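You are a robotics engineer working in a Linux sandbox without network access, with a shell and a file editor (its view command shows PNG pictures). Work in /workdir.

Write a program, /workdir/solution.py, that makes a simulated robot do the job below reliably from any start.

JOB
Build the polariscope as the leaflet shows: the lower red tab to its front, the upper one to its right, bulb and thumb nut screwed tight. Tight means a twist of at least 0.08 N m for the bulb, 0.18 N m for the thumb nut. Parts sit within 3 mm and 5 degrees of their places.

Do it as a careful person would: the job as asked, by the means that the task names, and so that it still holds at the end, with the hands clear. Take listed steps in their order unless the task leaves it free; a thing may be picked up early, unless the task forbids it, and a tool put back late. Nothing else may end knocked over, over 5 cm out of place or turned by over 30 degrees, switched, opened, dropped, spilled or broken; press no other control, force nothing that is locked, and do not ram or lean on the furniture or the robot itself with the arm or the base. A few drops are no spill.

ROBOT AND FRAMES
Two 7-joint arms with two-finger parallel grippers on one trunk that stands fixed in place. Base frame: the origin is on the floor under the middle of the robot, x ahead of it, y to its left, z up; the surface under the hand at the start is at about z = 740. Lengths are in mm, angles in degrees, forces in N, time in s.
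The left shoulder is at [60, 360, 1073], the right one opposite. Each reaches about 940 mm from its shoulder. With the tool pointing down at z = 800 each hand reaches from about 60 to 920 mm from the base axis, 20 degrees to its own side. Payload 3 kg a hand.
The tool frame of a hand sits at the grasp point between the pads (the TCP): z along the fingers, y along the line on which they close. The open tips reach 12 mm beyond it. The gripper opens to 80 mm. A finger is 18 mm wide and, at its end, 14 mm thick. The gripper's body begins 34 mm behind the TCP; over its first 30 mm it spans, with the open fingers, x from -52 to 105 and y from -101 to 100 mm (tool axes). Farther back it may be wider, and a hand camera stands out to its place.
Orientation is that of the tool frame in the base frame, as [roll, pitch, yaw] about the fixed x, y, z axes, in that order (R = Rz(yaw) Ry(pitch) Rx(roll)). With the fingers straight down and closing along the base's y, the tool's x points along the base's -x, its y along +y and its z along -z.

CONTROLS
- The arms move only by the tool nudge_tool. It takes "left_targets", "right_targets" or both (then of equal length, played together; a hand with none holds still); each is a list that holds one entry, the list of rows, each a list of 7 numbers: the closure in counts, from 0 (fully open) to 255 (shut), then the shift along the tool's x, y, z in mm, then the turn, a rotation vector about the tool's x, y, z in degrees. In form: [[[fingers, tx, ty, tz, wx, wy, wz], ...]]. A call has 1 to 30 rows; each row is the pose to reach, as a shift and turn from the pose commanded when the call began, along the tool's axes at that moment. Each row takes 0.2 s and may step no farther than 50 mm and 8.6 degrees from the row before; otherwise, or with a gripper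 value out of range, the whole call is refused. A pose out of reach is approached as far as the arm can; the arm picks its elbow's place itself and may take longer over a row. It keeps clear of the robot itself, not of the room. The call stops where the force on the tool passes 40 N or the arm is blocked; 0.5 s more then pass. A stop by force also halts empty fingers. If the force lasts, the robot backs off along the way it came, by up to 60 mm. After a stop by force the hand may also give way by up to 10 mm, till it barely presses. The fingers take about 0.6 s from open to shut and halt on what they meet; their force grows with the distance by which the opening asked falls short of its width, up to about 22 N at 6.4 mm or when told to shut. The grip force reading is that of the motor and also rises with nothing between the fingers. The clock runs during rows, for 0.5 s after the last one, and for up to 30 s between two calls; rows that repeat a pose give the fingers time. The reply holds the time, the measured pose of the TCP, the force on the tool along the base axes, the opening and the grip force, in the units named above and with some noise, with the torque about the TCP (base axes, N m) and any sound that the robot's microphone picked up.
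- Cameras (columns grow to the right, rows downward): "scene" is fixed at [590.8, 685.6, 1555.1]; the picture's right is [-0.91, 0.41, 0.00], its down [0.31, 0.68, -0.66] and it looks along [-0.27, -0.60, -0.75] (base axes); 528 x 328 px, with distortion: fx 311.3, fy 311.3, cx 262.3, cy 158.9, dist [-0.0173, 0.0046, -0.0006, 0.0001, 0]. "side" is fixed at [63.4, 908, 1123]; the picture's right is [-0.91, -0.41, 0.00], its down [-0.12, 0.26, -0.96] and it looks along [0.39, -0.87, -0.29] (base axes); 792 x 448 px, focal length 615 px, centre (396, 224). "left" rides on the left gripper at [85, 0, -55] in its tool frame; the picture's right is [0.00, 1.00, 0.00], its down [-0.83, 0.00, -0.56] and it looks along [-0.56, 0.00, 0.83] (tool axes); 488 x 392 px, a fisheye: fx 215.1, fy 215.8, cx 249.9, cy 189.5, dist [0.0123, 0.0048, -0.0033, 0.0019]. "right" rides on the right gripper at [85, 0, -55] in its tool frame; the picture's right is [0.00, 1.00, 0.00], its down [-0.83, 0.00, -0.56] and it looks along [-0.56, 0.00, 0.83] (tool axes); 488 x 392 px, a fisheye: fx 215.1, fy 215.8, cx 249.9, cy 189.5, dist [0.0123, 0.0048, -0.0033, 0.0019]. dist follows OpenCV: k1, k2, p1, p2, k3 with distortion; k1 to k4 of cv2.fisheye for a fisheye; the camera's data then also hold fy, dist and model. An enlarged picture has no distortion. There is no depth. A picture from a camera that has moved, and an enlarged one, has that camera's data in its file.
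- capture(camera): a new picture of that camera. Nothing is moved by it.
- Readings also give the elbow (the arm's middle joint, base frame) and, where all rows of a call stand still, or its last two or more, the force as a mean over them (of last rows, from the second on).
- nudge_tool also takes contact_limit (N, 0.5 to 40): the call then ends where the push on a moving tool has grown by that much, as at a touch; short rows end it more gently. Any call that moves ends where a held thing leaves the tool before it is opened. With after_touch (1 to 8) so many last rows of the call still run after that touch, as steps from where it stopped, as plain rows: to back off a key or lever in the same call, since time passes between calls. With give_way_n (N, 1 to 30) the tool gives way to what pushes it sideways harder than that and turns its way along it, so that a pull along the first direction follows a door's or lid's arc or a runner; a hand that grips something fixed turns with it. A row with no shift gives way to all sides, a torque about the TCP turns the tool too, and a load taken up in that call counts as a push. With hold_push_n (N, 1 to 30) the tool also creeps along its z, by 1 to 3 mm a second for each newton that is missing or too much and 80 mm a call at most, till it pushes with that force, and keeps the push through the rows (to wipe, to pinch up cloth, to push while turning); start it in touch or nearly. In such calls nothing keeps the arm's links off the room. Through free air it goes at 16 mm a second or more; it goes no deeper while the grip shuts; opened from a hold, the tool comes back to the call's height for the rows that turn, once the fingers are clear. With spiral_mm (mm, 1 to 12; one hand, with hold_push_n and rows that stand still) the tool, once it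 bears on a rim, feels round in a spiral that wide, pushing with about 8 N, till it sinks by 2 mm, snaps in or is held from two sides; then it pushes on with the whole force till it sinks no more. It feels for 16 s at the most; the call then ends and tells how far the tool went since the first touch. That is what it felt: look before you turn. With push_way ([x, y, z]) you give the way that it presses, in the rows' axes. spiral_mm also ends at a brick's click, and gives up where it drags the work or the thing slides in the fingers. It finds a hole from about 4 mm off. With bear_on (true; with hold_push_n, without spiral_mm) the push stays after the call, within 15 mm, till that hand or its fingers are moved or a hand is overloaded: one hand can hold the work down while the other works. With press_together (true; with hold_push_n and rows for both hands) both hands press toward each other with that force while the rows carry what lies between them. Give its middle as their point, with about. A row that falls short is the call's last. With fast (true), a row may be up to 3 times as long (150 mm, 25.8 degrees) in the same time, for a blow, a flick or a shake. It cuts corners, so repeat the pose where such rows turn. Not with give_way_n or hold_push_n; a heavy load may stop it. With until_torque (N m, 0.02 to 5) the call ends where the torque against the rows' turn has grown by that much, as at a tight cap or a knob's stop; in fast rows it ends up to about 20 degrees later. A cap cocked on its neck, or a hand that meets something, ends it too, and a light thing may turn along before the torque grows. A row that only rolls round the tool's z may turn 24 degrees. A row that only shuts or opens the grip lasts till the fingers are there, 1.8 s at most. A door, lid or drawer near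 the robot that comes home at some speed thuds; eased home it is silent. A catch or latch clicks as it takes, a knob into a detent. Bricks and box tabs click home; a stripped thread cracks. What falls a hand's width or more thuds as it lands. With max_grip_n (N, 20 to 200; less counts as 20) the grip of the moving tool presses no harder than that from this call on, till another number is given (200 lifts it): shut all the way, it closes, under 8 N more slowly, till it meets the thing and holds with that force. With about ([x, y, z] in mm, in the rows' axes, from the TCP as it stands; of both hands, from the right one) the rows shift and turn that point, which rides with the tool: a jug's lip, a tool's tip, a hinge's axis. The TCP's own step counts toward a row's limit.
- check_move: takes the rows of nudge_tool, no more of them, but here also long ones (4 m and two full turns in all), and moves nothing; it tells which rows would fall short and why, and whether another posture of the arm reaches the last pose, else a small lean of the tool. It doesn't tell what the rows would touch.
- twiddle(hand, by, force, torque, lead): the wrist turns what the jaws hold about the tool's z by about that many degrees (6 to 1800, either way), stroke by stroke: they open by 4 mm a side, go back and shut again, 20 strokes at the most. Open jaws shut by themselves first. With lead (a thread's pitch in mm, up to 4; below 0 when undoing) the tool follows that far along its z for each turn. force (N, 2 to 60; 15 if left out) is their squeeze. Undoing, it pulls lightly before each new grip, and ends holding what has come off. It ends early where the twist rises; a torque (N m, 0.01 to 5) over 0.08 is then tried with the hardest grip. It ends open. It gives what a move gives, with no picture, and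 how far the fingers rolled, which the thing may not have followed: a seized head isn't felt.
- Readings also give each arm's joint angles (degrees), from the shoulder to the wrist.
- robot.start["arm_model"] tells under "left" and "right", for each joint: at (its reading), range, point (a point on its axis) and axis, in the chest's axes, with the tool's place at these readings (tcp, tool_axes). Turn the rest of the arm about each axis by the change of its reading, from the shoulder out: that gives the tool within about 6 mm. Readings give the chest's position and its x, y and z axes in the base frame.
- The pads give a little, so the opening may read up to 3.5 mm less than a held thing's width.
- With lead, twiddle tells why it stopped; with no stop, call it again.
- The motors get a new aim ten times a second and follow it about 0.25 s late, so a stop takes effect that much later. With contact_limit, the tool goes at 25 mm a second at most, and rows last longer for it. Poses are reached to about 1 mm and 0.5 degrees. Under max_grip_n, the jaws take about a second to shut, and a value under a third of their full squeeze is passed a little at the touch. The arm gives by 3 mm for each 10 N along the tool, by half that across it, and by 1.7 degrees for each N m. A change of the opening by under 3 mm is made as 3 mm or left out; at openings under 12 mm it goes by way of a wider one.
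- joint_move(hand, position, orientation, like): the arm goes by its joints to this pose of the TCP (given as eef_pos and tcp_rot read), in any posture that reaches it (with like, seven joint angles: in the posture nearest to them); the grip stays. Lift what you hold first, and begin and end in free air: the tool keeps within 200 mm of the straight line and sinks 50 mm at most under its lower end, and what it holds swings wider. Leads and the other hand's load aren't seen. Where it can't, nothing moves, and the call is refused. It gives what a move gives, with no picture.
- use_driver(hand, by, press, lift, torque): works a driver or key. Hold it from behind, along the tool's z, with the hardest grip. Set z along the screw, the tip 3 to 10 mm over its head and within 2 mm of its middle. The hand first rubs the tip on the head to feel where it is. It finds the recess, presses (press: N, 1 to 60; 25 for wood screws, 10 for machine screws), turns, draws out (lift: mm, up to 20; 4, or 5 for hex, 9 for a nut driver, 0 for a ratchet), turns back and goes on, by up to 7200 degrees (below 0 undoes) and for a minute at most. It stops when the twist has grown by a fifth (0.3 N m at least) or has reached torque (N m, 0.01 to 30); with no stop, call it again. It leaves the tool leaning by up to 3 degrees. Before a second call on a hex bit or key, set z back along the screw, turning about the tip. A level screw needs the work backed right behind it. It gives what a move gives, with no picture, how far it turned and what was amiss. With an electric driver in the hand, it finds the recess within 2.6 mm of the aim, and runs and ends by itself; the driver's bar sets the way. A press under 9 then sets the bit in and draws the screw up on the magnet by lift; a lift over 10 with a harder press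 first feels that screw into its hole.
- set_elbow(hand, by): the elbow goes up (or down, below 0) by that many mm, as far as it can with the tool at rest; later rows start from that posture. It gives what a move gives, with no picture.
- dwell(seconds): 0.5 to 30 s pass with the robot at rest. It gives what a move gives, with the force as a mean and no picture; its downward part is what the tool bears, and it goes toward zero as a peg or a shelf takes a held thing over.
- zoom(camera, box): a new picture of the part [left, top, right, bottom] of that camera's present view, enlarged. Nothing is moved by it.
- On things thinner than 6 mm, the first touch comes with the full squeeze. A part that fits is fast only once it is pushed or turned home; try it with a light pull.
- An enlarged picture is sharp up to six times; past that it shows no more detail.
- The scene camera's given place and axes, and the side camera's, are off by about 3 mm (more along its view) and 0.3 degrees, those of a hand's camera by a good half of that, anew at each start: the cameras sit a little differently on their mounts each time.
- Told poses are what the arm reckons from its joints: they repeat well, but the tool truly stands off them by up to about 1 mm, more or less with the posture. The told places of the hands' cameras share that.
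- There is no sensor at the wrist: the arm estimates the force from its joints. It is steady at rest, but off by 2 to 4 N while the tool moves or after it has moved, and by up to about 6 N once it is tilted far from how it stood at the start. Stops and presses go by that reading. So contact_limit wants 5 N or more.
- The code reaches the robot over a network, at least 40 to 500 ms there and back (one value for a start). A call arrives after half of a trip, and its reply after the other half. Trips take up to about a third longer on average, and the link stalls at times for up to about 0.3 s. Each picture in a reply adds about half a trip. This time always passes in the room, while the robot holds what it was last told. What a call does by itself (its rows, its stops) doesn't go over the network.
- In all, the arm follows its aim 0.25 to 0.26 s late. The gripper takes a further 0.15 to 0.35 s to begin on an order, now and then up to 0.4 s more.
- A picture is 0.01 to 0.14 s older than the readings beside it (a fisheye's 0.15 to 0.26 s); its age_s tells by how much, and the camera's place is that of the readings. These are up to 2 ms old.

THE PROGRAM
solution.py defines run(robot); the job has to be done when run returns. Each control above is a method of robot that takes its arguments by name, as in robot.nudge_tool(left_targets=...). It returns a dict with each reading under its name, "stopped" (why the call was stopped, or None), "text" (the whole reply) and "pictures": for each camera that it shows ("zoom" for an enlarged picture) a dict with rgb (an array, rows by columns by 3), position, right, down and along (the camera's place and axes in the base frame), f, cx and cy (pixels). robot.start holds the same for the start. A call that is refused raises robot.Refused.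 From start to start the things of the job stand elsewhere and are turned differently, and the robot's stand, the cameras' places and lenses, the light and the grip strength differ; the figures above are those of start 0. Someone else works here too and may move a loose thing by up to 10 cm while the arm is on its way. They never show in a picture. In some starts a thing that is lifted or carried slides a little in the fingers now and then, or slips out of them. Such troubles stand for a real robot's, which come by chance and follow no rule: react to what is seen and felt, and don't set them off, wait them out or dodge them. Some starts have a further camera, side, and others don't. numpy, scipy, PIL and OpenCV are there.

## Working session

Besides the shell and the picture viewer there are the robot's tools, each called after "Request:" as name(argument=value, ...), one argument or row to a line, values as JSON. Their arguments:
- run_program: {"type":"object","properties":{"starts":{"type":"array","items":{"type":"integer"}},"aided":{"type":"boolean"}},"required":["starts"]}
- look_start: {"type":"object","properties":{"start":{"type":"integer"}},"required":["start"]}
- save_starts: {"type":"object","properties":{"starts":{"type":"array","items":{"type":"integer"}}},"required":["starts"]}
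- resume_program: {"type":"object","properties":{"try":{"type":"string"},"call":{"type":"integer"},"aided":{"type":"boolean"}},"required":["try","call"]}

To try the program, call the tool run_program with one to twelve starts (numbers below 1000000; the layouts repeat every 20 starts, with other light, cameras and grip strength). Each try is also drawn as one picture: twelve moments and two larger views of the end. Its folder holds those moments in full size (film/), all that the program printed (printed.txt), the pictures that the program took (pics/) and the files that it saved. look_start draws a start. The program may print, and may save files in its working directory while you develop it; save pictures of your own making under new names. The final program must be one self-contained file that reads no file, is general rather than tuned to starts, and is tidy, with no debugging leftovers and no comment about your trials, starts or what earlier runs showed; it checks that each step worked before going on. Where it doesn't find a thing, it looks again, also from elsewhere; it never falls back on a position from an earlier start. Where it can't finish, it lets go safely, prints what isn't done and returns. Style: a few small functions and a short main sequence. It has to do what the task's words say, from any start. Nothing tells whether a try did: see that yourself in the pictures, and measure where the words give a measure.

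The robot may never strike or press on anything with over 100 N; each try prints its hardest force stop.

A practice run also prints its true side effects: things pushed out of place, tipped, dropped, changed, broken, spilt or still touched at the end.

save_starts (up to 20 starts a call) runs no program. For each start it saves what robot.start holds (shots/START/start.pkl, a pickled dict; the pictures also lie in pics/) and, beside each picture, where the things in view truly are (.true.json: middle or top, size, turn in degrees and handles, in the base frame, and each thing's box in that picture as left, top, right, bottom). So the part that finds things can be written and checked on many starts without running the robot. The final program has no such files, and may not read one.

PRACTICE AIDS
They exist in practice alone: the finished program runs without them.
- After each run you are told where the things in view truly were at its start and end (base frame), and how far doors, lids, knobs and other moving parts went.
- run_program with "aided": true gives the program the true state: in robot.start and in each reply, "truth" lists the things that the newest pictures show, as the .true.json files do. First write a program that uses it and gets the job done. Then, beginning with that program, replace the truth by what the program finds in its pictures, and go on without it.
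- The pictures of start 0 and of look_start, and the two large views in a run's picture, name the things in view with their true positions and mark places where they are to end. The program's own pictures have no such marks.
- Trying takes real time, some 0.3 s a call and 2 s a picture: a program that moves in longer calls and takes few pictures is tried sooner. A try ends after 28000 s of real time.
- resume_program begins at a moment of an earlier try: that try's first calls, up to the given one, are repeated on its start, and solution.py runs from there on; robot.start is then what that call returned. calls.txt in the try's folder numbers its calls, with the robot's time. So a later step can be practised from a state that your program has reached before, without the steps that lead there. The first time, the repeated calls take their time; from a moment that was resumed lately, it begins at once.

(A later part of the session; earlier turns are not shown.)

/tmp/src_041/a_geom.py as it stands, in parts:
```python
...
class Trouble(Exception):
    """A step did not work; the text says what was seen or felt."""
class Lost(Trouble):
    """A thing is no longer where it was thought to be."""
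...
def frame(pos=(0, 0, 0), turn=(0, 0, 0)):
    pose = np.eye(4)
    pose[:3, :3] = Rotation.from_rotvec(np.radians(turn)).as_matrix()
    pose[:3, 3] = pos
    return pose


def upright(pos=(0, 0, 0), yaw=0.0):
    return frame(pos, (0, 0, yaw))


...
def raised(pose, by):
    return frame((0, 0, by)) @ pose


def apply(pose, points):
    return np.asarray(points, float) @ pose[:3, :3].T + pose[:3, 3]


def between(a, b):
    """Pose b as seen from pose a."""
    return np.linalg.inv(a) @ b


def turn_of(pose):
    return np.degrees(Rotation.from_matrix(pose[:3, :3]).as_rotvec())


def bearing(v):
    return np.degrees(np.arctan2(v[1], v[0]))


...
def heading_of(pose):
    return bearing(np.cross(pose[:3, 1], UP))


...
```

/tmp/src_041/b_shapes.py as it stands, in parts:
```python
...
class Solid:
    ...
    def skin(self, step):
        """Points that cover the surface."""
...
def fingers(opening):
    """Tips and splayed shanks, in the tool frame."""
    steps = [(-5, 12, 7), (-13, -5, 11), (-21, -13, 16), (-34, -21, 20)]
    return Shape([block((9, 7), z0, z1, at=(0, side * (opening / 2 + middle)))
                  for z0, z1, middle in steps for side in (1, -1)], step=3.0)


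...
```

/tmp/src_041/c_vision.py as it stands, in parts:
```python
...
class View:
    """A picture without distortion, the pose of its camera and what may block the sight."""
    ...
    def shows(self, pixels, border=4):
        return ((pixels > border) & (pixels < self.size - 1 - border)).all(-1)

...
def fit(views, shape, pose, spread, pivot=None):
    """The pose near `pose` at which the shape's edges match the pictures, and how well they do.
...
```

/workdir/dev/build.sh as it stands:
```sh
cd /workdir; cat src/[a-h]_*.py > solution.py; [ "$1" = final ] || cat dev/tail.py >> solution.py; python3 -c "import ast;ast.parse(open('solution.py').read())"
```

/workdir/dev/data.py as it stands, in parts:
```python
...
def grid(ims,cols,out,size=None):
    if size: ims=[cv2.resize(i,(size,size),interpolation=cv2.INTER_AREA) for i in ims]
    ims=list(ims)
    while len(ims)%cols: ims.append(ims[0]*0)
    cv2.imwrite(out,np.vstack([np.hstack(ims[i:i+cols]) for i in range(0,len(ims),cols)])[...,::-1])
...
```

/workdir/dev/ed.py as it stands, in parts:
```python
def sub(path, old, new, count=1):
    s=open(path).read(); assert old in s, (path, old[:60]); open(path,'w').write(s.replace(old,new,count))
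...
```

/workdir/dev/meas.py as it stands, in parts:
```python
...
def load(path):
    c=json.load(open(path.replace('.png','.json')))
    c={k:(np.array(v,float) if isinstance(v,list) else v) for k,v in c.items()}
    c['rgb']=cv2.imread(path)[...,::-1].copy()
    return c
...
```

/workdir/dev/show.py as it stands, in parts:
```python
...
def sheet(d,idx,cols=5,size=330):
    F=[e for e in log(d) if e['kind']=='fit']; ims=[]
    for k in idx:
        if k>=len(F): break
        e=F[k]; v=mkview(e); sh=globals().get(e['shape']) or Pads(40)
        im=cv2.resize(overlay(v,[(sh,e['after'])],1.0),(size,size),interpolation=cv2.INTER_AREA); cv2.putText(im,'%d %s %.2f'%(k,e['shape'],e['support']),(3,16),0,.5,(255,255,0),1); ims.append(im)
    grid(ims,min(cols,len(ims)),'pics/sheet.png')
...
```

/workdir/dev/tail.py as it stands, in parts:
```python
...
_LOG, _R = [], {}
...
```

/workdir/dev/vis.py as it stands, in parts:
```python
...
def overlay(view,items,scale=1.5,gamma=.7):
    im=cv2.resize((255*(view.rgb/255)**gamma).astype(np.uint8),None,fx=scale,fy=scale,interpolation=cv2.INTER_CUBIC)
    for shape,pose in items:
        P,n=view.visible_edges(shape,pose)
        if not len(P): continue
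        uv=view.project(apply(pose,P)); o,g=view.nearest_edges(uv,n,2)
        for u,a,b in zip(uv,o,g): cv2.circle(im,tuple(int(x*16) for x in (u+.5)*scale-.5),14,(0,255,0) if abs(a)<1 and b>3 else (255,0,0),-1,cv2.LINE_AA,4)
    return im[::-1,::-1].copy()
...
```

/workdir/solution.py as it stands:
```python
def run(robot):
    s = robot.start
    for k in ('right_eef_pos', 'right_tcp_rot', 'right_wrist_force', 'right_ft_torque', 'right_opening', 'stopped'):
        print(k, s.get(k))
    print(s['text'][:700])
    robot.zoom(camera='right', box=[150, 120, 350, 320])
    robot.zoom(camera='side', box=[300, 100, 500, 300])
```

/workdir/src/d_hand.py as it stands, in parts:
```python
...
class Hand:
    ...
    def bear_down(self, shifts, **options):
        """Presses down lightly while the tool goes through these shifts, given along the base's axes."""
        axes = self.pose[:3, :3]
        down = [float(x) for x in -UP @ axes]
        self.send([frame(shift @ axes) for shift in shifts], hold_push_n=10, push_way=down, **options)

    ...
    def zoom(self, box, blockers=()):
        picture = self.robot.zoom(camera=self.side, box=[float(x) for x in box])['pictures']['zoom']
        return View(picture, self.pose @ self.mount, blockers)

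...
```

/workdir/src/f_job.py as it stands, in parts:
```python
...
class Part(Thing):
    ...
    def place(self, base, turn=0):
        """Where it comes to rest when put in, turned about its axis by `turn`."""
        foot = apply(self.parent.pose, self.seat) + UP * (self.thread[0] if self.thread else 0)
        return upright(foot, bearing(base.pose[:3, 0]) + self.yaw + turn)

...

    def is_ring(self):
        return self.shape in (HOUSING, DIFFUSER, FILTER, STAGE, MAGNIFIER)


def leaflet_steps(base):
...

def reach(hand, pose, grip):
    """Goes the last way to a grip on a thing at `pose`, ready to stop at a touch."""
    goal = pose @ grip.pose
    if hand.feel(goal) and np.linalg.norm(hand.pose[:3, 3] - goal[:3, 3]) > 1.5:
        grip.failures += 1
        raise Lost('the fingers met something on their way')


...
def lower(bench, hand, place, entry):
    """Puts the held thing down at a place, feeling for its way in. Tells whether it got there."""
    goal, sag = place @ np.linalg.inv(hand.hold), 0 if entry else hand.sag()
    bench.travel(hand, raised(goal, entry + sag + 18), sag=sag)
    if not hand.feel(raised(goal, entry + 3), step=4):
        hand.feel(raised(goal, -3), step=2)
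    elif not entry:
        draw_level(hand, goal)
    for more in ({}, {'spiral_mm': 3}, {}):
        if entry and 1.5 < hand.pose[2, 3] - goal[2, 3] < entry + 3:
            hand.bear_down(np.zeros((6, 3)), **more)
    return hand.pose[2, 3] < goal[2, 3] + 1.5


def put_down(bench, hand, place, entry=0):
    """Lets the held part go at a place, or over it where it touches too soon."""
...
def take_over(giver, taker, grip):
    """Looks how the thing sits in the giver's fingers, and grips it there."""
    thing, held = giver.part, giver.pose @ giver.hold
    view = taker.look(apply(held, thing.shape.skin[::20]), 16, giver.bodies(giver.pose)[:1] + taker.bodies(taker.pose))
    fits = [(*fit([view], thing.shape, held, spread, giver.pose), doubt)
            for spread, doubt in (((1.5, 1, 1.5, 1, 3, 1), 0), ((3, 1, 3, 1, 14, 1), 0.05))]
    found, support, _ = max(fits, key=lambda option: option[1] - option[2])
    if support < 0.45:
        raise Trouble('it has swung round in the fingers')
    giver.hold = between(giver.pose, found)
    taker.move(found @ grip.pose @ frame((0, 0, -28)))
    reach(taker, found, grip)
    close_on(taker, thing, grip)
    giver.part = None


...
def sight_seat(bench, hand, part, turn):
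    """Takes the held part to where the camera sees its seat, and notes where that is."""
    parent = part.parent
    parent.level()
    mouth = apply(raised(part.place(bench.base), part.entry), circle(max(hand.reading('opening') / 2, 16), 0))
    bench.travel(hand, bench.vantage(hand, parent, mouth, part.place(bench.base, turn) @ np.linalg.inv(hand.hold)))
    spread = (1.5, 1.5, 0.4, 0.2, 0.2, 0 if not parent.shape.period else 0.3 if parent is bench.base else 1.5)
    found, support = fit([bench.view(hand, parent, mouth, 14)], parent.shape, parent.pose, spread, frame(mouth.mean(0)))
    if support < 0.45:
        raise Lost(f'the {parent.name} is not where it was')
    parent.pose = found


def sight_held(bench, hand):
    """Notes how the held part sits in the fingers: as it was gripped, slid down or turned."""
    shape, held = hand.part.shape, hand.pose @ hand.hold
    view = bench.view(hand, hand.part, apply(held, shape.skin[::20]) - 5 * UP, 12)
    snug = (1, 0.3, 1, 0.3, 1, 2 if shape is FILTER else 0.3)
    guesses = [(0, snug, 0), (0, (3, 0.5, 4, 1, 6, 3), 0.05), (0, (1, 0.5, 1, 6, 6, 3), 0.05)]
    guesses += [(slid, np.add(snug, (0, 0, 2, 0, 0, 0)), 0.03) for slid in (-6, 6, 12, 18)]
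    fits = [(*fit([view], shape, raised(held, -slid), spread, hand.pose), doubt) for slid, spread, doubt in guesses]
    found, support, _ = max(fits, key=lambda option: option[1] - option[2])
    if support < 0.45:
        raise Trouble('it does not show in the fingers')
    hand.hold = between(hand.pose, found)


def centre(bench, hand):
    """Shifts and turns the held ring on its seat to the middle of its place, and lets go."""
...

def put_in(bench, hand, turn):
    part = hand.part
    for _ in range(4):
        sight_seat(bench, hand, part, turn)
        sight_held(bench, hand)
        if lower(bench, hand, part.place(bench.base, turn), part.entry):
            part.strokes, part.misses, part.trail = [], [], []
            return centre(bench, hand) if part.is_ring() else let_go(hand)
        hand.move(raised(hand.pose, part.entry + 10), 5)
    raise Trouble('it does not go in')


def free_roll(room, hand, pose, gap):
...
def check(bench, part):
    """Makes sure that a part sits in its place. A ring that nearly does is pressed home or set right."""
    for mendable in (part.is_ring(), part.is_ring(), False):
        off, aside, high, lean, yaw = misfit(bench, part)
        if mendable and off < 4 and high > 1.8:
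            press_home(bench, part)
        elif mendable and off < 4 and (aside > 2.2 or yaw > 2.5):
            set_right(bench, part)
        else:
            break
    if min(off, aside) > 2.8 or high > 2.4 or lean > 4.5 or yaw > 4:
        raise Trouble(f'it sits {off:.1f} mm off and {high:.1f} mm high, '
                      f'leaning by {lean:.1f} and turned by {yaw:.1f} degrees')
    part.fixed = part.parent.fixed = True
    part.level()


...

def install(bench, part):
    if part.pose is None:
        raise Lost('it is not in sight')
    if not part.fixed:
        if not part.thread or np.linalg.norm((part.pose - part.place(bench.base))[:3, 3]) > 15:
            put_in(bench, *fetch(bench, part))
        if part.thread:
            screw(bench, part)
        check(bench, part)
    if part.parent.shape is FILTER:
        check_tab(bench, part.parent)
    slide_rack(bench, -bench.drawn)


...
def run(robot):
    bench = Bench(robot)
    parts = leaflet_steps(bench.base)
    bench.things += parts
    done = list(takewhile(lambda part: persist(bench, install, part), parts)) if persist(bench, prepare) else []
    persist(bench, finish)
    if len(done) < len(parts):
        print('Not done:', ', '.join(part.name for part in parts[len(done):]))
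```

```bash
cd /workdir && sed -n 1,231p src/b_shapes.py
```

```text
# ---------------------------------------------------------------- shapes

def circle(radius, z, at=(0, 0), count=16):
    a = np.linspace(0, 2 * np.pi, count, endpoint=False)
    return np.c_[at[0] + radius * np.cos(a), at[1] + radius * np.sin(a), np.full(count, z)]


def line(a, b, count=8):
    return np.linspace(a, b, 2 * count + 1)[1::2]


def lattice(*axes):
    return np.stack(np.meshgrid(*axes, indexing='ij'), -1).reshape(-1, len(axes))


def straight_edge(a, b):
    """Points along an edge, each with the edge's direction."""
    way = np.subtract(b, a, dtype=float)
    points = line(a + 0.08 * way, b - 0.08 * way, int(np.clip(np.linalg.norm(way) / 1.5, 3, 20)))
    return np.c_[points, np.tile(unit(way), (len(points), 1))]


class Solid:
    """A round or square upright body. `half` is its half width at the foot and `taper` how much
    less that is at the top. `shows` names the edges that a picture can be matched with, and `lines`
    and `under` are the half widths of further outlines on its top and on its foot."""

    def __init__(self, half, z0, z1, at=(0, 0), taper=0.0, lines=(), under=(), square=False, shows='foot sides top'):
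        self.half, self.at = np.ones(2) * half, np.array(at, float)
        self.z0, self.z1, self.taper = z0, z1, taper
        self.lines, self.under, self.square, self.shows = lines, under, square, shows

    def contains(self, points, margin=-0.25):
        z = points[..., 2]
        half = self.half - (self.taper * (z - self.z0) / (self.z1 - self.z0))[..., None] + margin
        off = np.abs(points[..., :2] - self.at)
        within = (off < half).all(-1) if self.square else np.hypot(off[..., 0], off[..., 1]) < half[..., 0]
        return within & (z > self.z0 - margin) & (z < self.z1 + margin)

    def corners(self, half, z):
        return np.c_[self.at + np.array([(1, 1), (-1, 1), (-1, -1), (1, -1)]) * half, np.full(4, z)]

    def outline(self, half, z):
        if self.square:
            corners = self.corners(half, z)
            return np.vstack([straight_edge(corners[i - 1], corners[i]) for i in range(4)])
        points = circle(np.max(half), z, self.at, int(24 + 2 * np.max(half)))
        return np.c_[points, unit(np.cross(UP, points - [*self.at, z]))]

    def edges(self, eye):
        """The edges that could show from `eye`, the two sides of a round body among them."""
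        top = self.half - self.taper
        if self.square:
            sides = zip(self.corners(self.half, self.z0), self.corners(top, self.z1))
        else:
            to_eye = eye[:2] - self.at
            radius = self.half[0] - self.taper * (eye[2] - self.z0) / (self.z1 - self.z0)
            swing = np.arccos(np.clip(radius / (np.linalg.norm(to_eye) + 1e-9), -1, 1))
            ways = [np.array([np.cos(a), np.sin(a)]) for a in np.radians(bearing(to_eye)) + np.array([swing, -swing])]
            sides = [(np.r_[self.at + self.half * w, self.z0], np.r_[self.at + top * w, self.z1]) for w in ways]
        found = [straight_edge(a, b) for a, b in sides if 'sides' in self.shows]
        found += [self.outline(self.half, self.z0)] * ('foot' in self.shows)
        found += [self.outline(top, self.z1)] * ('top' in self.shows)
        found += [self.outline(half, self.z0) for half in self.under]
        return found + [self.outline(half, self.z1) for half in self.lines]

    def skin(self, step):
        """Points that cover the surface."""
        found = []
        heights = np.linspace(self.z0, self.z1, int((self.z1 - self.z0) / step) + 2)
        for z in heights:
            half = self.half - self.taper * (z - self.z0) / (self.z1 - self.z0)
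            flat = lattice(*[np.linspace(-h, h, int(2 * h / step) + 2) for h in half])
            reach = (np.abs(flat) / half).max(1, keepdims=True)
            if not self.square:
                flat = unit(flat) * reach * half
            if self.z0 < z < self.z1:
                flat = flat[reach[:, 0] > 0.999]
            found.append(np.c_[flat + self.at, np.full(len(flat), z)])
        return np.vstack(found)


def block(half, z0, z1, **more):
    return Solid(half, z0, z1, square=True, **more)


class Ball(Solid):
    def __init__(self, radius, z):
        super().__init__(radius, z - radius, z + radius)
        self.centre = z * UP

    def contains(self, points, margin=-0.25):
        return np.linalg.norm(points - self.centre, axis=-1) < self.half[0] + margin

    def edges(self, eye):
        towards = unit(eye - self.centre)
        across = unit(np.cross(towards, UP))
        spokes = circle(1, 0, count=40)[:, :2] @ [across, np.cross(towards, across)]
        return [np.c_[self.centre + self.half[0] * spokes, np.cross(towards, spokes)]]


class Shape:
    """Solids, and marks: points by the colour that they show from above. The shape looks the
    same every `period` degrees about its axis; 0 stands for a round one."""

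    def __init__(self, solids, period=0, step=2.0, **marks):
        self.solids, self.period = solids, period
        self.marks = {colour: np.vstack(points) for colour, points in marks.items()}
        self.skin = np.vstack([solid.skin(step) for solid in solids])
        self.lie = np.eye(4)                                           # its pose over a spot of the table
        self.flip = frame(self.skin[:, 2].max() * UP, (180, 0, 0))     # the same, upside down

    def lying(self, middle, height, roll=0.0, **marks):
        """The shape on its side, with the point `middle` `height` over the spot."""
        shape = Shape(self.solids, 360, **marks)
        shape.lie = frame(height * UP, (0, 90, 0)) @ upright(yaw=roll) @ frame(np.negative(middle))
        return shape

    def edges(self, eye):
        return np.vstack([edge for solid in self.solids for edge in solid.edges(eye)])

    def contains(self, points):
        return np.any([solid.contains(points) for solid in self.solids], 0)


def ring(height=12.0, at=(0, 0)):
    """A ring with the spigot that centres the next one."""
    return [Solid(29, 0, height, at, under=[26]), Solid(24.4, height, height + 4.3, at),
            Solid(24.4, height + 4.3, height + 5.5, at, taper=1.2, lines=[20], shows='top')]


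def border(half, z, count=5):
    corners = block(half, z, z + 1).corners(half, z)
    return np.vstack([line(corners[i - 1], corners[i], count) for i in range(4)])


def beside(*spots):
    """Points to both sides of a lying thing, each given by its distance from the axis and its place along it."""
    return [(0, side, z) for y, z in spots for side in {y, -y}]


LAMP_AXIS, ROD_HOLDER, COLUMN_SOCKET = (-25, 0), (-62, -43), (45, 0)
FLAT_RING = [Solid(29, 0, 12, lines=[20], under=[26])]

BASE = Shape([block((78, 58), 0, 34, shows=''),
              Solid(24.4, 34, 38.3, LAMP_AXIS),
              Solid(24.4, 38.3, 39.5, LAMP_AXIS, taper=1.15, lines=[19.85], shows='top'),
              Solid(12.1, 39.5, 48, LAMP_AXIS, lines=[8.6]), Solid(10.5, 34, 50, ROD_HOLDER, lines=[7.5]),
              block(16, 34, 70, at=COLUMN_SOCKET, lines=[10.4])], 360,
             dark=[border((70, 50), 30), circle(16, 36, LAMP_AXIS, 6)], table=[border((92, 72), 17)],
             pale=[circle(21.5, 39.5, LAMP_AXIS, 10), circle(10.3, 48, LAMP_AXIS, 8)])
RACK = Shape([block((30, 95), 0, 21)], 180,
             wood=[border((24, 89), 20, 6)], table=[border((40, 105), 10, 6)])
BULB = Shape([Solid(5.5, 0, 2, taper=-1.5, shows='foot'), Solid(7, 2, 18, shows='sides'),
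              Solid(7, 18, 26, taper=-6, shows='sides'), Solid(13, 26, 44, shows='sides'),
              Solid(13, 44, 50, taper=3, shows='sides top'), Solid(10, 50, 52, taper=6, shows='')],
             white=[circle(8, 32, count=4), circle(8, 46, count=4), line((0, 0, 24), (0, 0, 48), 4)])
HOUSING = Shape(ring(56), teal=[circle(26, 56), circle(22, 61)], table=[circle(37, 58)])
DIFFUSER = Shape(ring(), pale=[circle(25, 12), circle(12, 17, count=12)], table=[circle(37, 8)])
FILTER = Shape(ring() + [block((6.5, 6), 2, 10, at=(35.5, 0))], 360,
               dark=[circle(25, 12)], red=[circle(2.5, 10, (36, 0), 8)], table=[circle(37, 8)[2:-1]])
STAGE = Shape(FLAT_RING, pale=[circle(24.5, 12)], glass=[circle(14, 10, count=12)], table=[circle(36, 6)])
MAGNIFIER = Shape(FLAT_RING, yellow=[circle(24.5, 12)], table=[circle(36, 6)])
ROD = Shape([Solid(6, 0, 46), Solid(2.5, 46, 52, shows=''), Ball(7, 59)],
            yellow=[line((0, 0, 18), (0, 0, 42))])
COLUMN = Shape([block(9, 0, 142), block(6, 142, 166), block(6, 166, 167, taper=1, shows='top'),
                Solid(3, 167, 172.5, shows='sides'),
                Solid(3, 172.5, 174, taper=1, shows='top')], 90,
               grey=[border(7.5, 142, 1), border(4.5, 167, 1)])
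ARM = Shape([block(14, 0, 26, lines=[6.25]), block((14.5, 12), 1, 11, at=(-28.5, 0))] + ring(at=(-70, 0)), 360,
            dark=[circle(24.5, 12, (-70, 0), 12), border(9, 22, 2), line((-15, 0, 12), (-42, 0, 12), 4)],
            table=[circle(6, 8, (-70, 0), 6), circle(37, 8, (-70, 0))[2:-1], circle(28, 13, count=8)[[0, 1, 2, 6, 7]],
                   [(-30, 21, 6), (-30, -21, 6)]])
NUT = Shape([Solid(9, 0, 4, under=[4], shows='foot'), Solid(12.95, 4, 15.5, shows='foot sides'),
             Solid(12.95, 15.5, 16, taper=0.8, lines=[3.3], shows='top')],
            dark=[circle(8, 12, count=8)], table=[circle(21, 8, count=12)])
LEAFLET = Shape([block((2, 212), 7 * k, 7 * k + 7, at=(4 * k - 95, 0), shows='') for k in range(39)], 360, 4.0,
                pale=[line((-92, -205, 8), (-92, 205, 8), 14), line((-92, 205, 8), (-50, 205, 82), 5),
                      line((-92, -205, 8), (-50, -205, 82), 5)],
                table=[line((-108, -205, 0), (-108, 205, 0), 10), line((-100, 222, 0), (-85, 222, 0), 4),
                       line((-100, -222, 0), (-85, -222, 0), 4)])
LYING = {
    BULB: BULB.lying(37 * UP, 13, white=[BULB.marks['white']], grey=[line((0, 0, 2), (0, 0, 20), 5)],
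                     table=beside((11, -2), (14, 6), (14, 14), (19, 28), (19, 40), (17, 52), (0, 60), (0, -7))),
    HOUSING: HOUSING.lying(28 * UP, 29, teal=beside(*lattice([0, 12, 24], [4, 28, 52])),
                           table=beside((36, 4), (36, 28), (36, 52), (0, -12), (18, -10), (18, 70), (0, 72))),
    ROD: ROD.lying(30 * UP, 6.5, yellow=[line((0, 0, 2), (0, 0, 44))],
                   table=beside((13, 8), (13, 24), (13, 40), (0, -7), (8, 49), (0, 74))),
    COLUMN: COLUMN.lying(80 * UP, 9, grey=beside(*lattice([4], range(5, 142, 15)), (0, 150), (0, 162)),
                         table=beside(*lattice([17], range(10, 142, 30)), (12, 152), (12, 165), (0, -10), (0, 183)))}
ON_EDGE = {
    ARM: [ARM.lying((-70, 0, 6), 29, roll, dark=ARM.marks['dark'],
                    table=lattice([-108, 24], [0], [6]).tolist() + lattice([-30, 0], [0], [-22, 46]).tolist())
          for roll in (79.6, -79.6)],
    NUT: [NUT.lying(10 * UP, 13, dark=[circle(8, 10, count=8)], table=beside((20, 10), (8, -10), (8, 27)))],
    **{shape: [like.lying(6 * UP, 29, **{colour: [circle(25, 6)[4:13]]}, table=beside((36, 6), (24, -14), (24, 30)))]
       for shape, like, colour in [(DIFFUSER, DIFFUSER, 'pale'), (FILTER, DIFFUSER, 'dark'),
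                                   (STAGE, STAGE, 'pale'), (MAGNIFIER, STAGE, 'yellow')]}}
RACK_HOLES = {BULB: [0], ROD: [-60, 60], COLUMN: [65, -65]}
PLAINEST_FIRST = [BASE, LEAFLET, RACK, HOUSING, MAGNIFIER, STAGE, FILTER, ARM, DIFFUSER, NUT, COLUMN, BULB, ROD]


class Pads:
    """The outlines of the black finger pads, in the tool frame."""

    def __init__(self, opening):
        corners = [((9, 1, 10), (9, 9, 10)), ((9, 9.3, -5), (9, 9.3, 10)),
                   ((-9, 1, -4.67), (-9, 8, -4.67)), ((9, 8.1, -5), (-9, 8.28, -4.67))]
        ends = [(np.array(pair) + (0, opening / 2, 0)) * (1, side, 1) for pair in corners for side in (1, -1)]
        self.outlines = np.vstack([straight_edge(*pair) for pair in ends])
        self.skin = self.outlines[:, :3]

    def edges(self, eye):
        return self.outlines

    def contains(self, points):
        return np.zeros(points.shape[:-1], bool)


def fingers(opening):
    """Tips and splayed shanks, in the tool frame."""
    steps = [(-5, 12, 7), (-13, -5, 11), (-21, -13, 16), (-34, -21, 20)]
    return Shape([block((9, 7), z0, z1, at=(0, side * (opening / 2 + middle)))
                  for z0, z1, middle in steps for side in (1, -1)], step=3.0)


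PALM = Shape([block((24, 102), -50, -31), block((27, 102), -70, -50), block((32, 102), -100, -70),
              block((13, 20), -80, -39, at=(-41, 0)), block((21, 17), -84, -37, at=(92, 0)),
              block((22, 8), -100, -60, at=(52, 0)), Solid(47, -100, -92), block((47, 100), -145, -97)], step=6.0)
```

```bash
cd /workdir && cat > /tmp/h126.py <<'E'
import sys; sys.path.insert(0,'dev')
from show import *
import json
L=log('runs/044_start123'); F=[e for e in L if e['kind']=='fit']
pads=[c for c in F if c['shape']=='pads']; mount=between(pads[-1]['after'],pads[-1]['camera'])
def cam(j):
    T=np.eye(4); T[:3,:3]=Rotation.from_matrix(np.transpose([j['right'],j['down'],j['along']])).as_matrix(); T[:3,3]=j['position']; return T
j0=json.load(open('runs/043_start123/pics/000_right.json'))
r0=[e for e in L if e['kind']=='call'][0]['reply']
P0=frame(r0['right_eef_pos'],np.degrees(Rotation.from_euler('xyz',r0['right_tcp_rot'],degrees=True).as_rotvec()))
told=between(P0,cam(j0))
e=F[36]; hold0=between(e['pivot'],e['before']); print('nominal hold',hold0.round(2))
ims=[]
import glob
for path in ['runs/043_start123/pics/126_zoom','runs/043_start123/pics/118_zoom']+[p[:-4] for p in sorted(glob.glob('runs/045_start123/pics/*zoom.png'))][:1]:
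    j=json.load(open(path+'.json')); rgb=cv2.imread(path+'.png')[...,::-1].copy()
    pose=cam(j)@np.linalg.inv(told); print(path,pose[:3,3].round(1),heading_of(pose))
    v=View(dict(rgb=rgb,f=j['f'],cx=j['cx'],cy=j['cy']),pose@mount,[(fingers(56.6),pose)])
    if '118' in path:
        for yaw in (-58+90,):
            p,s=fit([v],FILTER,upright((539+6.5*np.cos(np.radians(yaw+180)),30+6.5*np.sin(np.radians(yaw+180)),740),yaw),(3,3,.7,.2,.2,8)); print(p[:3,3].round(1),bearing(p[:3,0]),s)
        ims.append(cv2.resize(overlay(v,[(FILTER,p)],1.0),(500,500))); continue
    held=upright((pose@hold0)[:3,3],180+(heading_of(pose)-heading_of(pose))) 
    held=upright((pose@hold0)[:3,3],180)
    snug=(1,.3,1,.3,1,2)
    G=[(0,snug,0),(0,(3,.5,4,1,6,3),.05),(0,(1,.5,1,6,6,3),.05)]+[(sl,np.add(snug,(0,0,2,0,0,0)),.03) for sl in(-6,6,12,18)]
    best=None
    for sl,sp,d in G:
        p,s=fit([v],FILTER,raised(held,-sl),sp,pose); print('  ',sl,sp,'s%.2f'%s,between(pose,p)[:3,3].round(1),turn_of(between(held,p)).round(1))
        if best is None or s-d>best[0]: best=(s-d,p)
    ims.append(cv2.resize(overlay(v,[(FILTER,best[1])],1.0),(500,500)))
grid(ims,3,'pics/sheet.png')
E
python3 /tmp/h126.py; ls runs/045_start123/pics
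```

```text
nominal hold [[ 0.97  0.26 -0.   -0.  ]
 [ 0.26 -0.97 -0.    0.  ]
 [-0.   -0.   -1.   15.  ]
 [ 0.    0.    0.    1.  ]]
runs/043_start123/pics/126_zoom [ 553.8 -114.   888.8] 15.082237358496107
   0 (1, 0.3, 1, 0.3, 1, 2) s0.74 [-0.3  0.  14.3] [ 0.3 -0.1  2.7]
   0 (3, 0.5, 4, 1, 6, 3) s0.74 [-0.3 -0.  14.3] [ 0.4 -0.1  2.8]
   0 (1, 0.5, 1, 6, 6, 3) s0.72 [-0.3 -0.  14.3] [ 0.4 -0.  -0.3]
   -6 [1.  0.3 3.  0.3 1.  2. ] s0.74 [-0.3  0.  14.3] [ 0.3 -0.1  2.7]
   6 [1.  0.3 3.  0.3 1.  2. ] s0.74 [-0.3  0.  14.3] [ 0.3 -0.1  2.7]
   12 [1.  0.3 3.  0.3 1.  2. ] s0.47 [-0.2  0.1 15.2] [ 0.5 -1.7  2.2]
   18 [1.  0.3 3.  0.3 1.  2. ] s0.18 [-0.3  0.1 26.3] [ 0.1 -0.2  0.7]
runs/043_start123/pics/118_zoom [563.3  57.1 809.1] 48.09939112479795
[539.8  32.7 739.1] 35.29430824083868 0.18976082693468743
runs/045_start123/pics/131_zoom [ 495.8 -130.   859.8] 12.319011108430587
   0 (1, 0.3, 1, 0.3, 1, 2) s0.68 [-0.6 -0.  17.5] [-0.2  1.4  2.6]
   0 (3, 0.5, 4, 1, 6, 3) s0.68 [-0.8 -0.  17.6] [-0.2  1.6  2.6]
   0 (1, 0.5, 1, 6, 6, 3) s0.64 [-0.6 -0.  17.5] [-0.2  1.5 -0.9]
   -6 [1.  0.3 3.  0.3 1.  2. ] s0.68 [-0.7 -0.  17.5] [-0.2  1.5  2.5]
   6 [1.  0.3 3.  0.3 1.  2. ] s0.68 [-0.7 -0.  17.6] [-0.2  1.5  2.5]
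   12 [1.  0.3 3.  0.3 1.  2. ] s0.63 [-0.7 -0.  17.5] [-0.2  1.5 -0.9]
   18 [1.  0.3 3.  0.3 1.  2. ] s0.28 [ 0.2  0.1 30.2] [ 0.1 -0.4 -0.4]
131_zoom.json
131_zoom.png
132_zoom.json
132_zoom.png
```

View /workdir/pics/sheet.png

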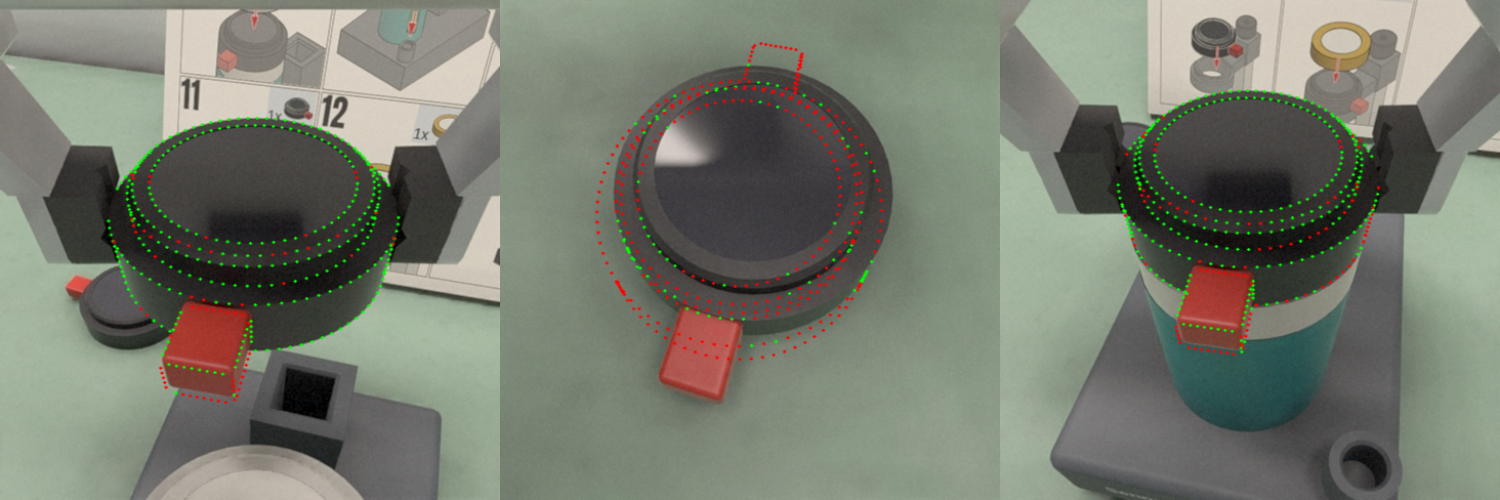

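```bash
cd /workdir && cp -r src /tmp/src_042 && cat dev/ed.py && cat > /tmp/e1.py <<'E'
import sys; sys.path.insert(0,'dev')
from ed import *
sub(F,'''    for more in ({}, {'spiral_mm': 3}, {}):
        if entry and 1.5 < hand.pose[2, 3] - goal[2, 3] < entry + 3:
            hand.bear_down(np.zeros((6, 3)), **more)
    return hand.pose[2, 3] < goal[2, 3] + 1.5
''','''    for more in ({}, {'spiral_mm': 3}, {}):
        if entry and hand.pose[2, 3] > goal[2, 3] + 1.5 and sight_held(bench, hand):
            goal = place @ np.linalg.inv(hand.hold)
        if entry and 1.5 < hand.pose[2, 3] - goal[2, 3] < entry + 3:
            hand.bear_down(np.zeros((6, 3)), **more)
    return hand.pose[2, 3] < goal[2, 3] + 1.5
''')
held='''def sight_held(bench, hand):
    """Notes how the held part sits in the fingers: as it was gripped, slid down or turned."""
    shape, held = hand.part.shape, hand.pose @ hand.hold
    view = bench.view(hand, hand.part, apply(held, shape.skin[::20]) - 5 * UP, 12)
    snug = (1, 0.3, 1, 0.3, 1, 2 if shape is FILTER else 0.3)
    guesses = [(0, snug, 0), (0, (3, 0.5, 4, 1, 6, 3), 0.05), (0, (1, 0.5, 1, 6, 6, 3), 0.05)]
    guesses += [(slid, np.add(snug, (0, 0, 2, 0, 0, 0)), 0.03) for slid in (-6, 6, 12, 18)]
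    fits = [(*fit([view], shape, raised(held, -slid), spread, hand.pose), doubt) for slid, spread, doubt in guesses]
    found, support, _ = max(fits, key=lambda option: option[1] - option[2])
    if support < 0.45:
        raise Trouble('it does not show in the fingers')
    hand.hold = between(hand.pose, found)


'''
sub(F,held,'')
new=held.replace('slid down or turned."""','slid down or turned. Tells whether it shows."""').replace('''    if support < 0.45:
        raise Trouble('it does not show in the fingers')
    hand.hold = between(hand.pose, found)
''','''    if support > 0.45:
        hand.hold = between(hand.pose, found)
    return support > 0.45
''')
sub(F,'def reach(hand, pose, grip):',new+'def reach(hand, pose, grip):')
sub(F,'''and notes where that is."""
    parent = part.parent''','''and notes where that is. Tells whether it shows."""
    parent = part.parent''')
sub(F,'''    if support < 0.45:
        raise Lost(f'the {parent.name} is not where it was')
    parent.pose = found
''','''    if support > 0.45:
        parent.pose = found
    return support > 0.45
''')
sub(F,'''def put_in(bench, hand, turn):
    part = hand.part
    for _ in range(4):
        sight_seat(bench, hand, part, turn)
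        sight_held(bench, hand)
''','''def put_in(bench, hand, turn):
    """Brings the held part into its place. Where it has to be lifted for another try, the ring under it
    may cling to it, and then goes back with it."""
    part, parent = hand.part, hand.part.parent
    for again in range(4):
        if not sight_seat(bench, hand, part, turn) and not again:
            if parent.shape in RINGS:
                parent.fixed, parent.misses = False, [parent.pose]
            raise Lost(f'the {parent.name} is not where it was')
        if not sight_held(bench, hand):
            raise Trouble('it does not show in the fingers')
''')
sub(F,'''
    def is_ring(self):
        return self.shape in (HOUSING, DIFFUSER, FILTER, STAGE, MAGNIFIER)
''','')
sub(F,"centre(bench, hand) if part.is_ring() else","centre(bench, hand) if part.shape in RINGS else")
sub(F,"(part.is_ring(), part.is_ring(), False)","(part.shape in RINGS, part.shape in RINGS, False)")
sub(B,"RACK_HOLES = ","RINGS = (HOUSING, DIFFUSER, FILTER, STAGE, MAGNIFIER)\nRACK_HOLES = ")
sub(F,'''def install(bench, part):
    if part.pose is None:
''','''def install(bench, part):
    if part.parent.shape in RINGS and not part.parent.fixed:
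        install(bench, part.parent)
    if part.pose is None:
''')
sub(F,'''    if len(done) < len(parts):
        print('Not done:', ', '.join(part.name for part in parts[len(done):]))''','''    if len(done) < len(parts):
        print('Not done:', ', '.join(part.name for part in parts if part not in done or not part.fixed))''')
E
python3 /tmp/e1.py && grep -n "is_ring" src/*.py dev/*.py; diff -r /tmp/src_042 src | wc -l; awk 'length>120' src/*.py; sed -n 135,214p src/c_vision.py
```

```text
def sub(path, old, new, count=1):
    s=open(path).read(); assert old in s, (path, old[:60]); open(path,'w').write(s.replace(old,new,count))
def subre(path, start, end, new):
    s=open(path).read(); i=s.index(start); j=s.index(end,i+1) if end else len(s); open(path,'w').write(s[:i]+new+s[j:])
A,B,C,D,E,F=['/workdir/src/'+n+'.py' for n in 'a_geom b_shapes c_vision d_hand e_bench f_job'.split()]
83
def fit_freely(views, shape, pose):
    """The same for a shape that may lean any way."""
    for scale in (1, 0.6, 0.3):
        pose, support = fit(views, shape, pose, np.full(6, 4 * scale), frame(apply(pose, shape.skin.mean(0))))
    return pose, support


COLOURS = {  # least and most brightness, redness and blueness, as log ratios to the table's
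    'table': ((-0.8, -0.08, -0.06), (0.35, 0.10, 0.07)), 'dark': ((-3.0, 0.05, 0.05), (-0.05, 0.26, 0.25)),
    'pale': ((-0.2, 0.10, 0.02), (1.0, 0.27, 0.22)), 'glass': ((-0.6, -0.02, 0.045), (0.3, 0.13, 0.20)),
    'red': ((-2.0, 0.45, -0.15), (0.5, 3.0, 0.25)), 'teal': ((-1.5, -2.0, 0.03), (0.4, -0.08, 0.30)),
    'wood': ((-0.9, 0.24, -0.30), (0.3, 0.60, 0.0)), 'yellow': ((-1.0, 0.12, -3.0), (1.0, 0.55, -0.2)),
    'grey': ((-3.0, 0.07, 0.03), (1.0, 0.27, 0.25)), 'white': ((-0.15, 0.13, 0.02), (1.0, 0.27, 0.16))}


def colour_maps(rgb):
    """For each colour, where the picture has it. The green table serves as the white card."""
    image = cv2.GaussianBlur(rgb.astype(np.float32), (0, 0), 0.7) + 10
    red, green, blue = image.transpose(2, 0, 1)
    table = (green > 1.08 * red) & (green > 1.04 * blue) & (red > 0.65 * green)
    red, green, blue = np.log(image / np.median(image[table], 0)).transpose(2, 0, 1)
    tint = np.dstack([green, red - green, blue - green])
    maps = {name: cv2.GaussianBlur(cv2.inRange(tint, *limits).astype(np.float32) / 255, (0, 0), 1.0)
            for name, limits in COLOURS.items()}
    return {**maps, 'ground': np.minimum(maps['table'] + maps['wood'] + maps['dark'] / 2, 1)}


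def likeness(view, shape, poses, ground):
    """For each pose, how well the shape's marks show their colours, with `ground` in place of the table's."""
    rating = view.shows(view.project(poses[:, :3, 3])).astype(float)
    for colour, points in shape.marks.items():
        live, image = rating > 0.15, view.colours[ground if colour == 'table' else colour]
        rating[live] *= view.pick(image, placed(poses[live], points)).mean(1)
        rating[~live] = 0
    return rating ** (1 / len(shape.marks))


def stances(spots):
    """Upright poses from rows of x, y, z and yaw."""
    return displaced(np.eye(4), np.c_[spots[:, :3], np.zeros((len(spots), 2)), spots[:, 3]])


def table_top(views):
    """The extent of the table top, and the points on it that something hides from one of the views, or rings round."""
    xs, ys = np.arange(180, 1000, 6.0), np.arange(-750, 750, 6.0)
    spots = lattice(xs, ys, [TABLE])
    bare = np.array([view.pick(view.colours['table'], spots + 5 * UP) > 0.6 for view in views])
    shown = np.array([view.shows(view.project(spots)) for view in views])
    covered = binary_closing((shown & ~bare).any(0).reshape(len(xs), len(ys)), iterations=4).ravel()
    patches = label(binary_opening(bare.any(0).reshape(len(xs), len(ys)), iterations=2))[0].ravel()
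    extent = Delaunay(spots[patches == np.bincount(patches[patches > 0]).argmax(), :2][::7])
    return extent, spots[covered & (extent.find_simplex(spots[:, :2]) >= 0)]


def sightings(views, shape, spots, room=None):
    """Where over these spots the shape may be: a few poses, each with a rating up to 2.
    It is sought on the table or, given a room, leaning or lying on the things in that."""
    def rate(rows):
        poses = room.resting(shape, rows) if room else stances(rows) @ shape.lie
        each = np.array([likeness(view, shape, poses, 'ground' if room else 'table') for view in views])
        second, best = np.sort(each, 0)[-2:]
        return best - (0.5 if room else 0.1) * (best - second), poses, each

    yaws = np.arange(0, shape.period or 1, 20.0)
    rows = np.c_[np.repeat(spots, len(yaws), 0), np.tile(yaws, len(spots))]
    around = lattice([-4, -2, 0, 2, 4], [-4, -2, 0, 2, 4], [0], np.arange(-12, 13, 3) if shape.period else [0])
    merit, found = rate(rows)[0], []
    for _ in range(5):
        best = rows[merit.argmax()]
        merit[np.linalg.norm(rows[:, :2] - best[:2], axis=1) < 15] = -1
        for _ in range(3):
            best = best + around[rate(best + around)[0].argmax()]
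        (rating,), (pose,), each = rate(best[None])
        clearest, support = [views[i] for i in np.argsort(-each[:, 0])], 0.6
        if room:
            pose, support = fit_freely(clearest[:3], shape, raised(pose, -3))
        elif shape is not LEAFLET:
            pose, support = fit(clearest[:1], shape, pose, (2, 2, 0, 0, 0, 4 * bool(shape.period)), frame(best[:3]))
        found.append((pose, rating + support))
    return found
```

```bash
cd /workdir && cat >> dev/tail.py <<'E'
_SLID = 0
_lower = lower
def lower(bench, hand, place, entry):
    if entry and _SLID:
        d = np.random.default_rng(_R['n']).uniform(2.5, _SLID); n = _R['n']
        hand.hold = between(hand.pose, raised(hand.pose @ hand.hold, d))
        ok = _lower(bench, hand, place, entry); print('%s %.1f %s %d calls;' % (hand.part.name, d, ok, _R['n'] - n), end=' ')
        return ok
    return _lower(bench, hand, place, entry)
E
sh dev/build.sh && sed -i 's/^_SLID = 0/_SLID = 7/' solution.py && cat dev/res.py
```

```text
"""errors of the parts against base-relative places, from the last truth of aided runs"""
from show import *
NOM={'lamp housing':(-25,0),'diffuser ring':(-25,0),'stage ring':(-25,0),'magnifier ring':(-25,0),'square column':(45,0),'thumb nut':(45,0),'filter arm':(2.5,0)}
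for d in sorted(glob.glob('runs/%s_*'%sys.argv[1]),key=lambda d:int(d.split('start')[1])):
    L=log(d); T={}
    for e in L:
        for t in (e.get('truth') or []):
            n=t['name']
            if 'polarising' in n:
                if t['centre'][2]<800: continue
                n='upper' if t['centre'][2]>900 else 'lower'
            T[n]=t
    b=np.array(T['bulb']['centre'][:2])+(25,0); out=[]
    for n,o in list(NOM.items())+[('lower',(-31.5,0)),('upper',(-25,-6.5))]:
        if n in T: out.append('%s %+.0f%+.0f'%(n.split()[-1][:3] if 'ring' not in n else n[:3],*(np.array(T[n]['centre'][:2])-b-o))+(' y%d'%T[n]['yaw'] if n in('lower','upper') else ''))
    print(d[5:],' '.join(out))
```

Request:
run_program(
  starts=[123,64,68],
)

```text
start 123: the program ran to its end; ended at 632 s after 270 calls; force stops 0; side effects: none; picture: runs/047_start123/film.png
truly, at the start (base frame, mm): lamp housing middle [712.0, 78.0, 771.0], turned -90.0 degrees; diffuser ring middle [686.0, 216.0, 749.0], turned -24.0 degrees; polarising filter middle [644.0, -10.0, 749.0], turned 173.0 degrees; stage ring middle [443.0, 200.0, 746.0], turned 118.0 degrees; conoscope rod middle [596.0, -425.0, 779.0], turned -74.0 degrees; square column middle [560.0, -305.0, 833.0], turned -74.0 degrees; filter arm middle [342.0, 196.0, 753.0], turned -160.0 degrees; polarising filter middle [539.0, 30.0, 749.0], turned -58.0 degrees; magnifier ring middle [397.0, -419.0, 746.0], turned 168.0 degrees; bulb middle [579.0, -368.0, 772.0], turned -74.0 degrees; thumb nut middle [458.0, -492.0, 748.0], turned -70.0 degrees; parts rack middle [579.0, -368.0, 750.0], turned -74.0 degrees; polariscope base middle [520.0, -130.0, 775.0], turned -90.0 degrees; leaflet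 middle [799.0, -219.0, 873.0], turned -89.0 degrees
truly, at the end (base frame, mm): lamp housing middle [495.0, -130.0, 805.0], turned -60.0 degrees; diffuser ring middle [494.0, -130.0, 839.0], turned -54.0 degrees; polarising filter middle [494.0, -136.0, 936.0], turned 0.0 degrees; stage ring middle [494.0, -130.0, 860.0], turned 102.0 degrees; conoscope rod middle [458.0, -173.0, 807.0], turned 15.0 degrees; square column middle [564.0, -130.0, 861.0], turned -90.0 degrees; filter arm middle [521.0, -130.0, 928.0], turned -90.0 degrees; polarising filter middle [488.0, -130.0, 851.0], turned -91.0 degrees; magnifier ring middle [494.0, -130.0, 945.0], turned -144.0 degrees; bulb middle [495.0, -130.0, 801.0], turned -12.0 degrees; thumb nut middle [563.0, -130.0, 950.0], turned 155.0 degrees; parts rack middle [579.0, -368.0, 750.0], turned -74.0 degrees; polariscope base middle [520.0, -130.0, 775.0], turned -90.0 degrees
bulb 5.6 True 4 calls; lamp housing 5.1 True 4 calls; diffuser 5.3 True 4 calls; lower filter 5.4 True 4 calls; stage 5.6 True 4 calls; rod 6.1 True 4 calls; column 4.6 True 4 calls; filter arm 4.7 True 4 calls; thumb nut 4.8 True 4 calls; upper filter 5.5 True 4 calls; magnifier 5.2 True 4 calls;

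start 64: the program ran to its end; ended at 743 s after 303 calls; force stops 0; side effects: none; picture: runs/047_start64/film.png
truly, at the start (base frame, mm): lamp housing middle [476.0, -46.0, 771.0], turned 176.0 degrees; diffuser ring middle [418.0, 226.0, 749.0], turned -155.0 degrees; polarising filter middle [508.0, 70.0, 749.0], turned 87.0 degrees; stage ring middle [610.0, 89.0, 746.0], turned -4.0 degrees; conoscope rod middle [647.0, -331.0, 779.0], turned -73.0 degrees; square column middle [609.0, -212.0, 833.0], turned -73.0 degrees; filter arm middle [629.0, 235.0, 753.0], turned -47.0 degrees; polarising filter middle [479.0, -134.0, 749.0], turned -86.0 degrees; magnifier ring middle [678.0, -474.0, 746.0], turned -129.0 degrees; bulb middle [629.0, -274.0, 772.0], turned -73.0 degrees; thumb nut middle [573.0, -500.0, 748.0], turned -2.0 degrees; parts rack middle [629.0, -274.0, 750.0], turned -73.0 degrees; polariscope base middle [620.0, -80.0, 775.0], turned -90.0 degrees; leaflet middle [857.0, -98.0, 873.0], turned -81.0 degrees
truly, at the end (base frame, mm): lamp housing middle [595.0, -80.0, 805.0], turned 176.0 degrees; diffuser ring middle [594.0, -80.0, 839.0], turned 176.0 degrees; polarising filter middle [593.0, -87.0, 936.0], turned -1.0 degrees; stage ring middle [594.0, -79.0, 860.0], turned -19.0 degrees; conoscope rod middle [558.0, -124.0, 807.0], turned 15.0 degrees; square column middle [664.0, -80.0, 861.0], turned -90.0 degrees; filter arm middle [621.0, -80.0, 928.0], turned -90.0 degrees; polarising filter middle [588.0, -80.0, 851.0], turned -90.0 degrees; magnifier ring middle [594.0, -80.0, 945.0], turned -32.0 degrees; bulb middle [595.0, -80.0, 801.0], turned -10.0 degrees; thumb nut middle [663.0,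 -80.0, 950.0], turned -151.0 degrees; parts rack middle [629.0, -274.0, 750.0], turned -73.0 degrees
bulb 5.6 True 4 calls; lamp housing 5.1 True 4 calls; diffuser 5.1 True 4 calls; lower filter 5.4 True 4 calls; stage 5.6 True 4 calls; rod 4.4 True 4 calls; column 5.0 True 4 calls; filter arm 4.7 True 4 calls; thumb nut 6.4 True 5 calls; upper filter: it slipped out of the fingers
upper filter 4.1 True 4 calls; magnifier: it slipped out of the fingers
magnifier 5.8 True 4 calls;

start 68: the program ran to its end; ended at 727 s after 297 calls; force stops 0; side effects: none; picture: runs/047_start68/film.png
truly, at the start (base frame, mm): lamp housing middle [614.0, 248.0, 771.0], turned -109.0 degrees; diffuser ring middle [371.0, 107.0, 749.0], turned 4.0 degrees; polarising filter middle [518.0, 201.0, 749.0], turned 9.0 degrees; stage ring middle [641.0, 139.0, 746.0], turned 91.0 degrees; conoscope rod middle [600.0, -275.0, 779.0], turned -90.0 degrees; square column middle [600.0, -150.0, 833.0], turned -90.0 degrees; filter arm middle [404.0, 313.0, 753.0], turned -104.0 degrees; polarising filter middle [607.0, -392.0, 749.0], turned 162.0 degrees; magnifier ring middle [405.0, -360.0, 746.0], turned 151.0 degrees; bulb middle [519.0, -123.0, 753.0], turned -137.0 degrees; thumb nut middle [485.0, -240.0, 748.0], turned 78.0 degrees; polariscope base middle [570.0, 20.0, 775.0], turned -90.0 degrees; parts rack middle [600.0, -215.0, 750.0], turned -90.0 degrees; leaflet middle [817.0, 8.0, 873.0], turned -83.0 degrees
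truly, at the end (base frame, mm): lamp housing middle [545.0, 19.0, 805.0], turned -94.0 degrees; diffuser ring middle [544.0, 18.0, 839.0], turned 20.0 degrees; polarising filter middle [543.0, 14.0, 936.0], turned 0.0 degrees; stage ring middle [545.0, 19.0, 860.0], turned 31.0 degrees; conoscope rod middle [507.0, -24.0, 807.0], turned -74.0 degrees; square column middle [613.0, 20.0, 861.0], turned -90.0 degrees; filter arm middle [570.0, 20.0, 928.0], turned -90.0 degrees; polarising filter middle [538.0, 18.0, 851.0], turned -89.0 degrees; magnifier ring middle [543.0, 21.0, 945.0], turned -164.0 degrees; bulb middle [544.0, 20.0, 801.0], turned -52.0 degrees; thumb nut middle [612.0, 20.0, 950.0], turned -100.0 degrees; parts rack middle [600.0, -215.0, 750.0], turned -90.0 degrees
bulb 6.2 True 4 calls; lamp housing 5.2 True 4 calls; diffuser 4.9 True 4 calls; lower filter 5.4 True 5 calls; stage 2.5 True 4 calls; rod 3.0 True 4 calls; column 2.9 True 4 calls; filter arm 6.6 True 4 calls; thumb nut 6.5 True 5 calls; upper filter 6.8 True 4 calls; magnifier 4.4 True 4 calls;
```

```bash
cd /workdir && python3 dev/resume.py 044_start123 113 2 "right.part = part; right.gap = 0; bench.working = right; right.hold = between(right.pose, upright((494.5, -131.8, 842), 182)); G = globals(); saved = {k: G[k] for k in ('sight_seat', 'sight_held', 'lower')}; G.update(sight_seat=lambda *a: True, sight_held=lambda *a: True, lower=lambda *a: G.update(saved)); put_in(bench, right, 0); check(bench, part)" && tail -5 solution.py | cut -c1-150
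```

```text
    for p in parts[:k]: p.pose = raised(p.place(bench.base), -p.thread[0] if p.thread else 0); p.fixed = p.parent.fixed = True
    try: right.part = part; right.gap = 0; bench.working = right; right.hold = between(right.pose, upright((494.5, -131.8, 842), 182)); G = globals();
    except Trouble as e: print('first:', e)
    for p in parts[k:k + 2]: print(p.name, persist(bench, install, p))
    persist(bench, finish)
```

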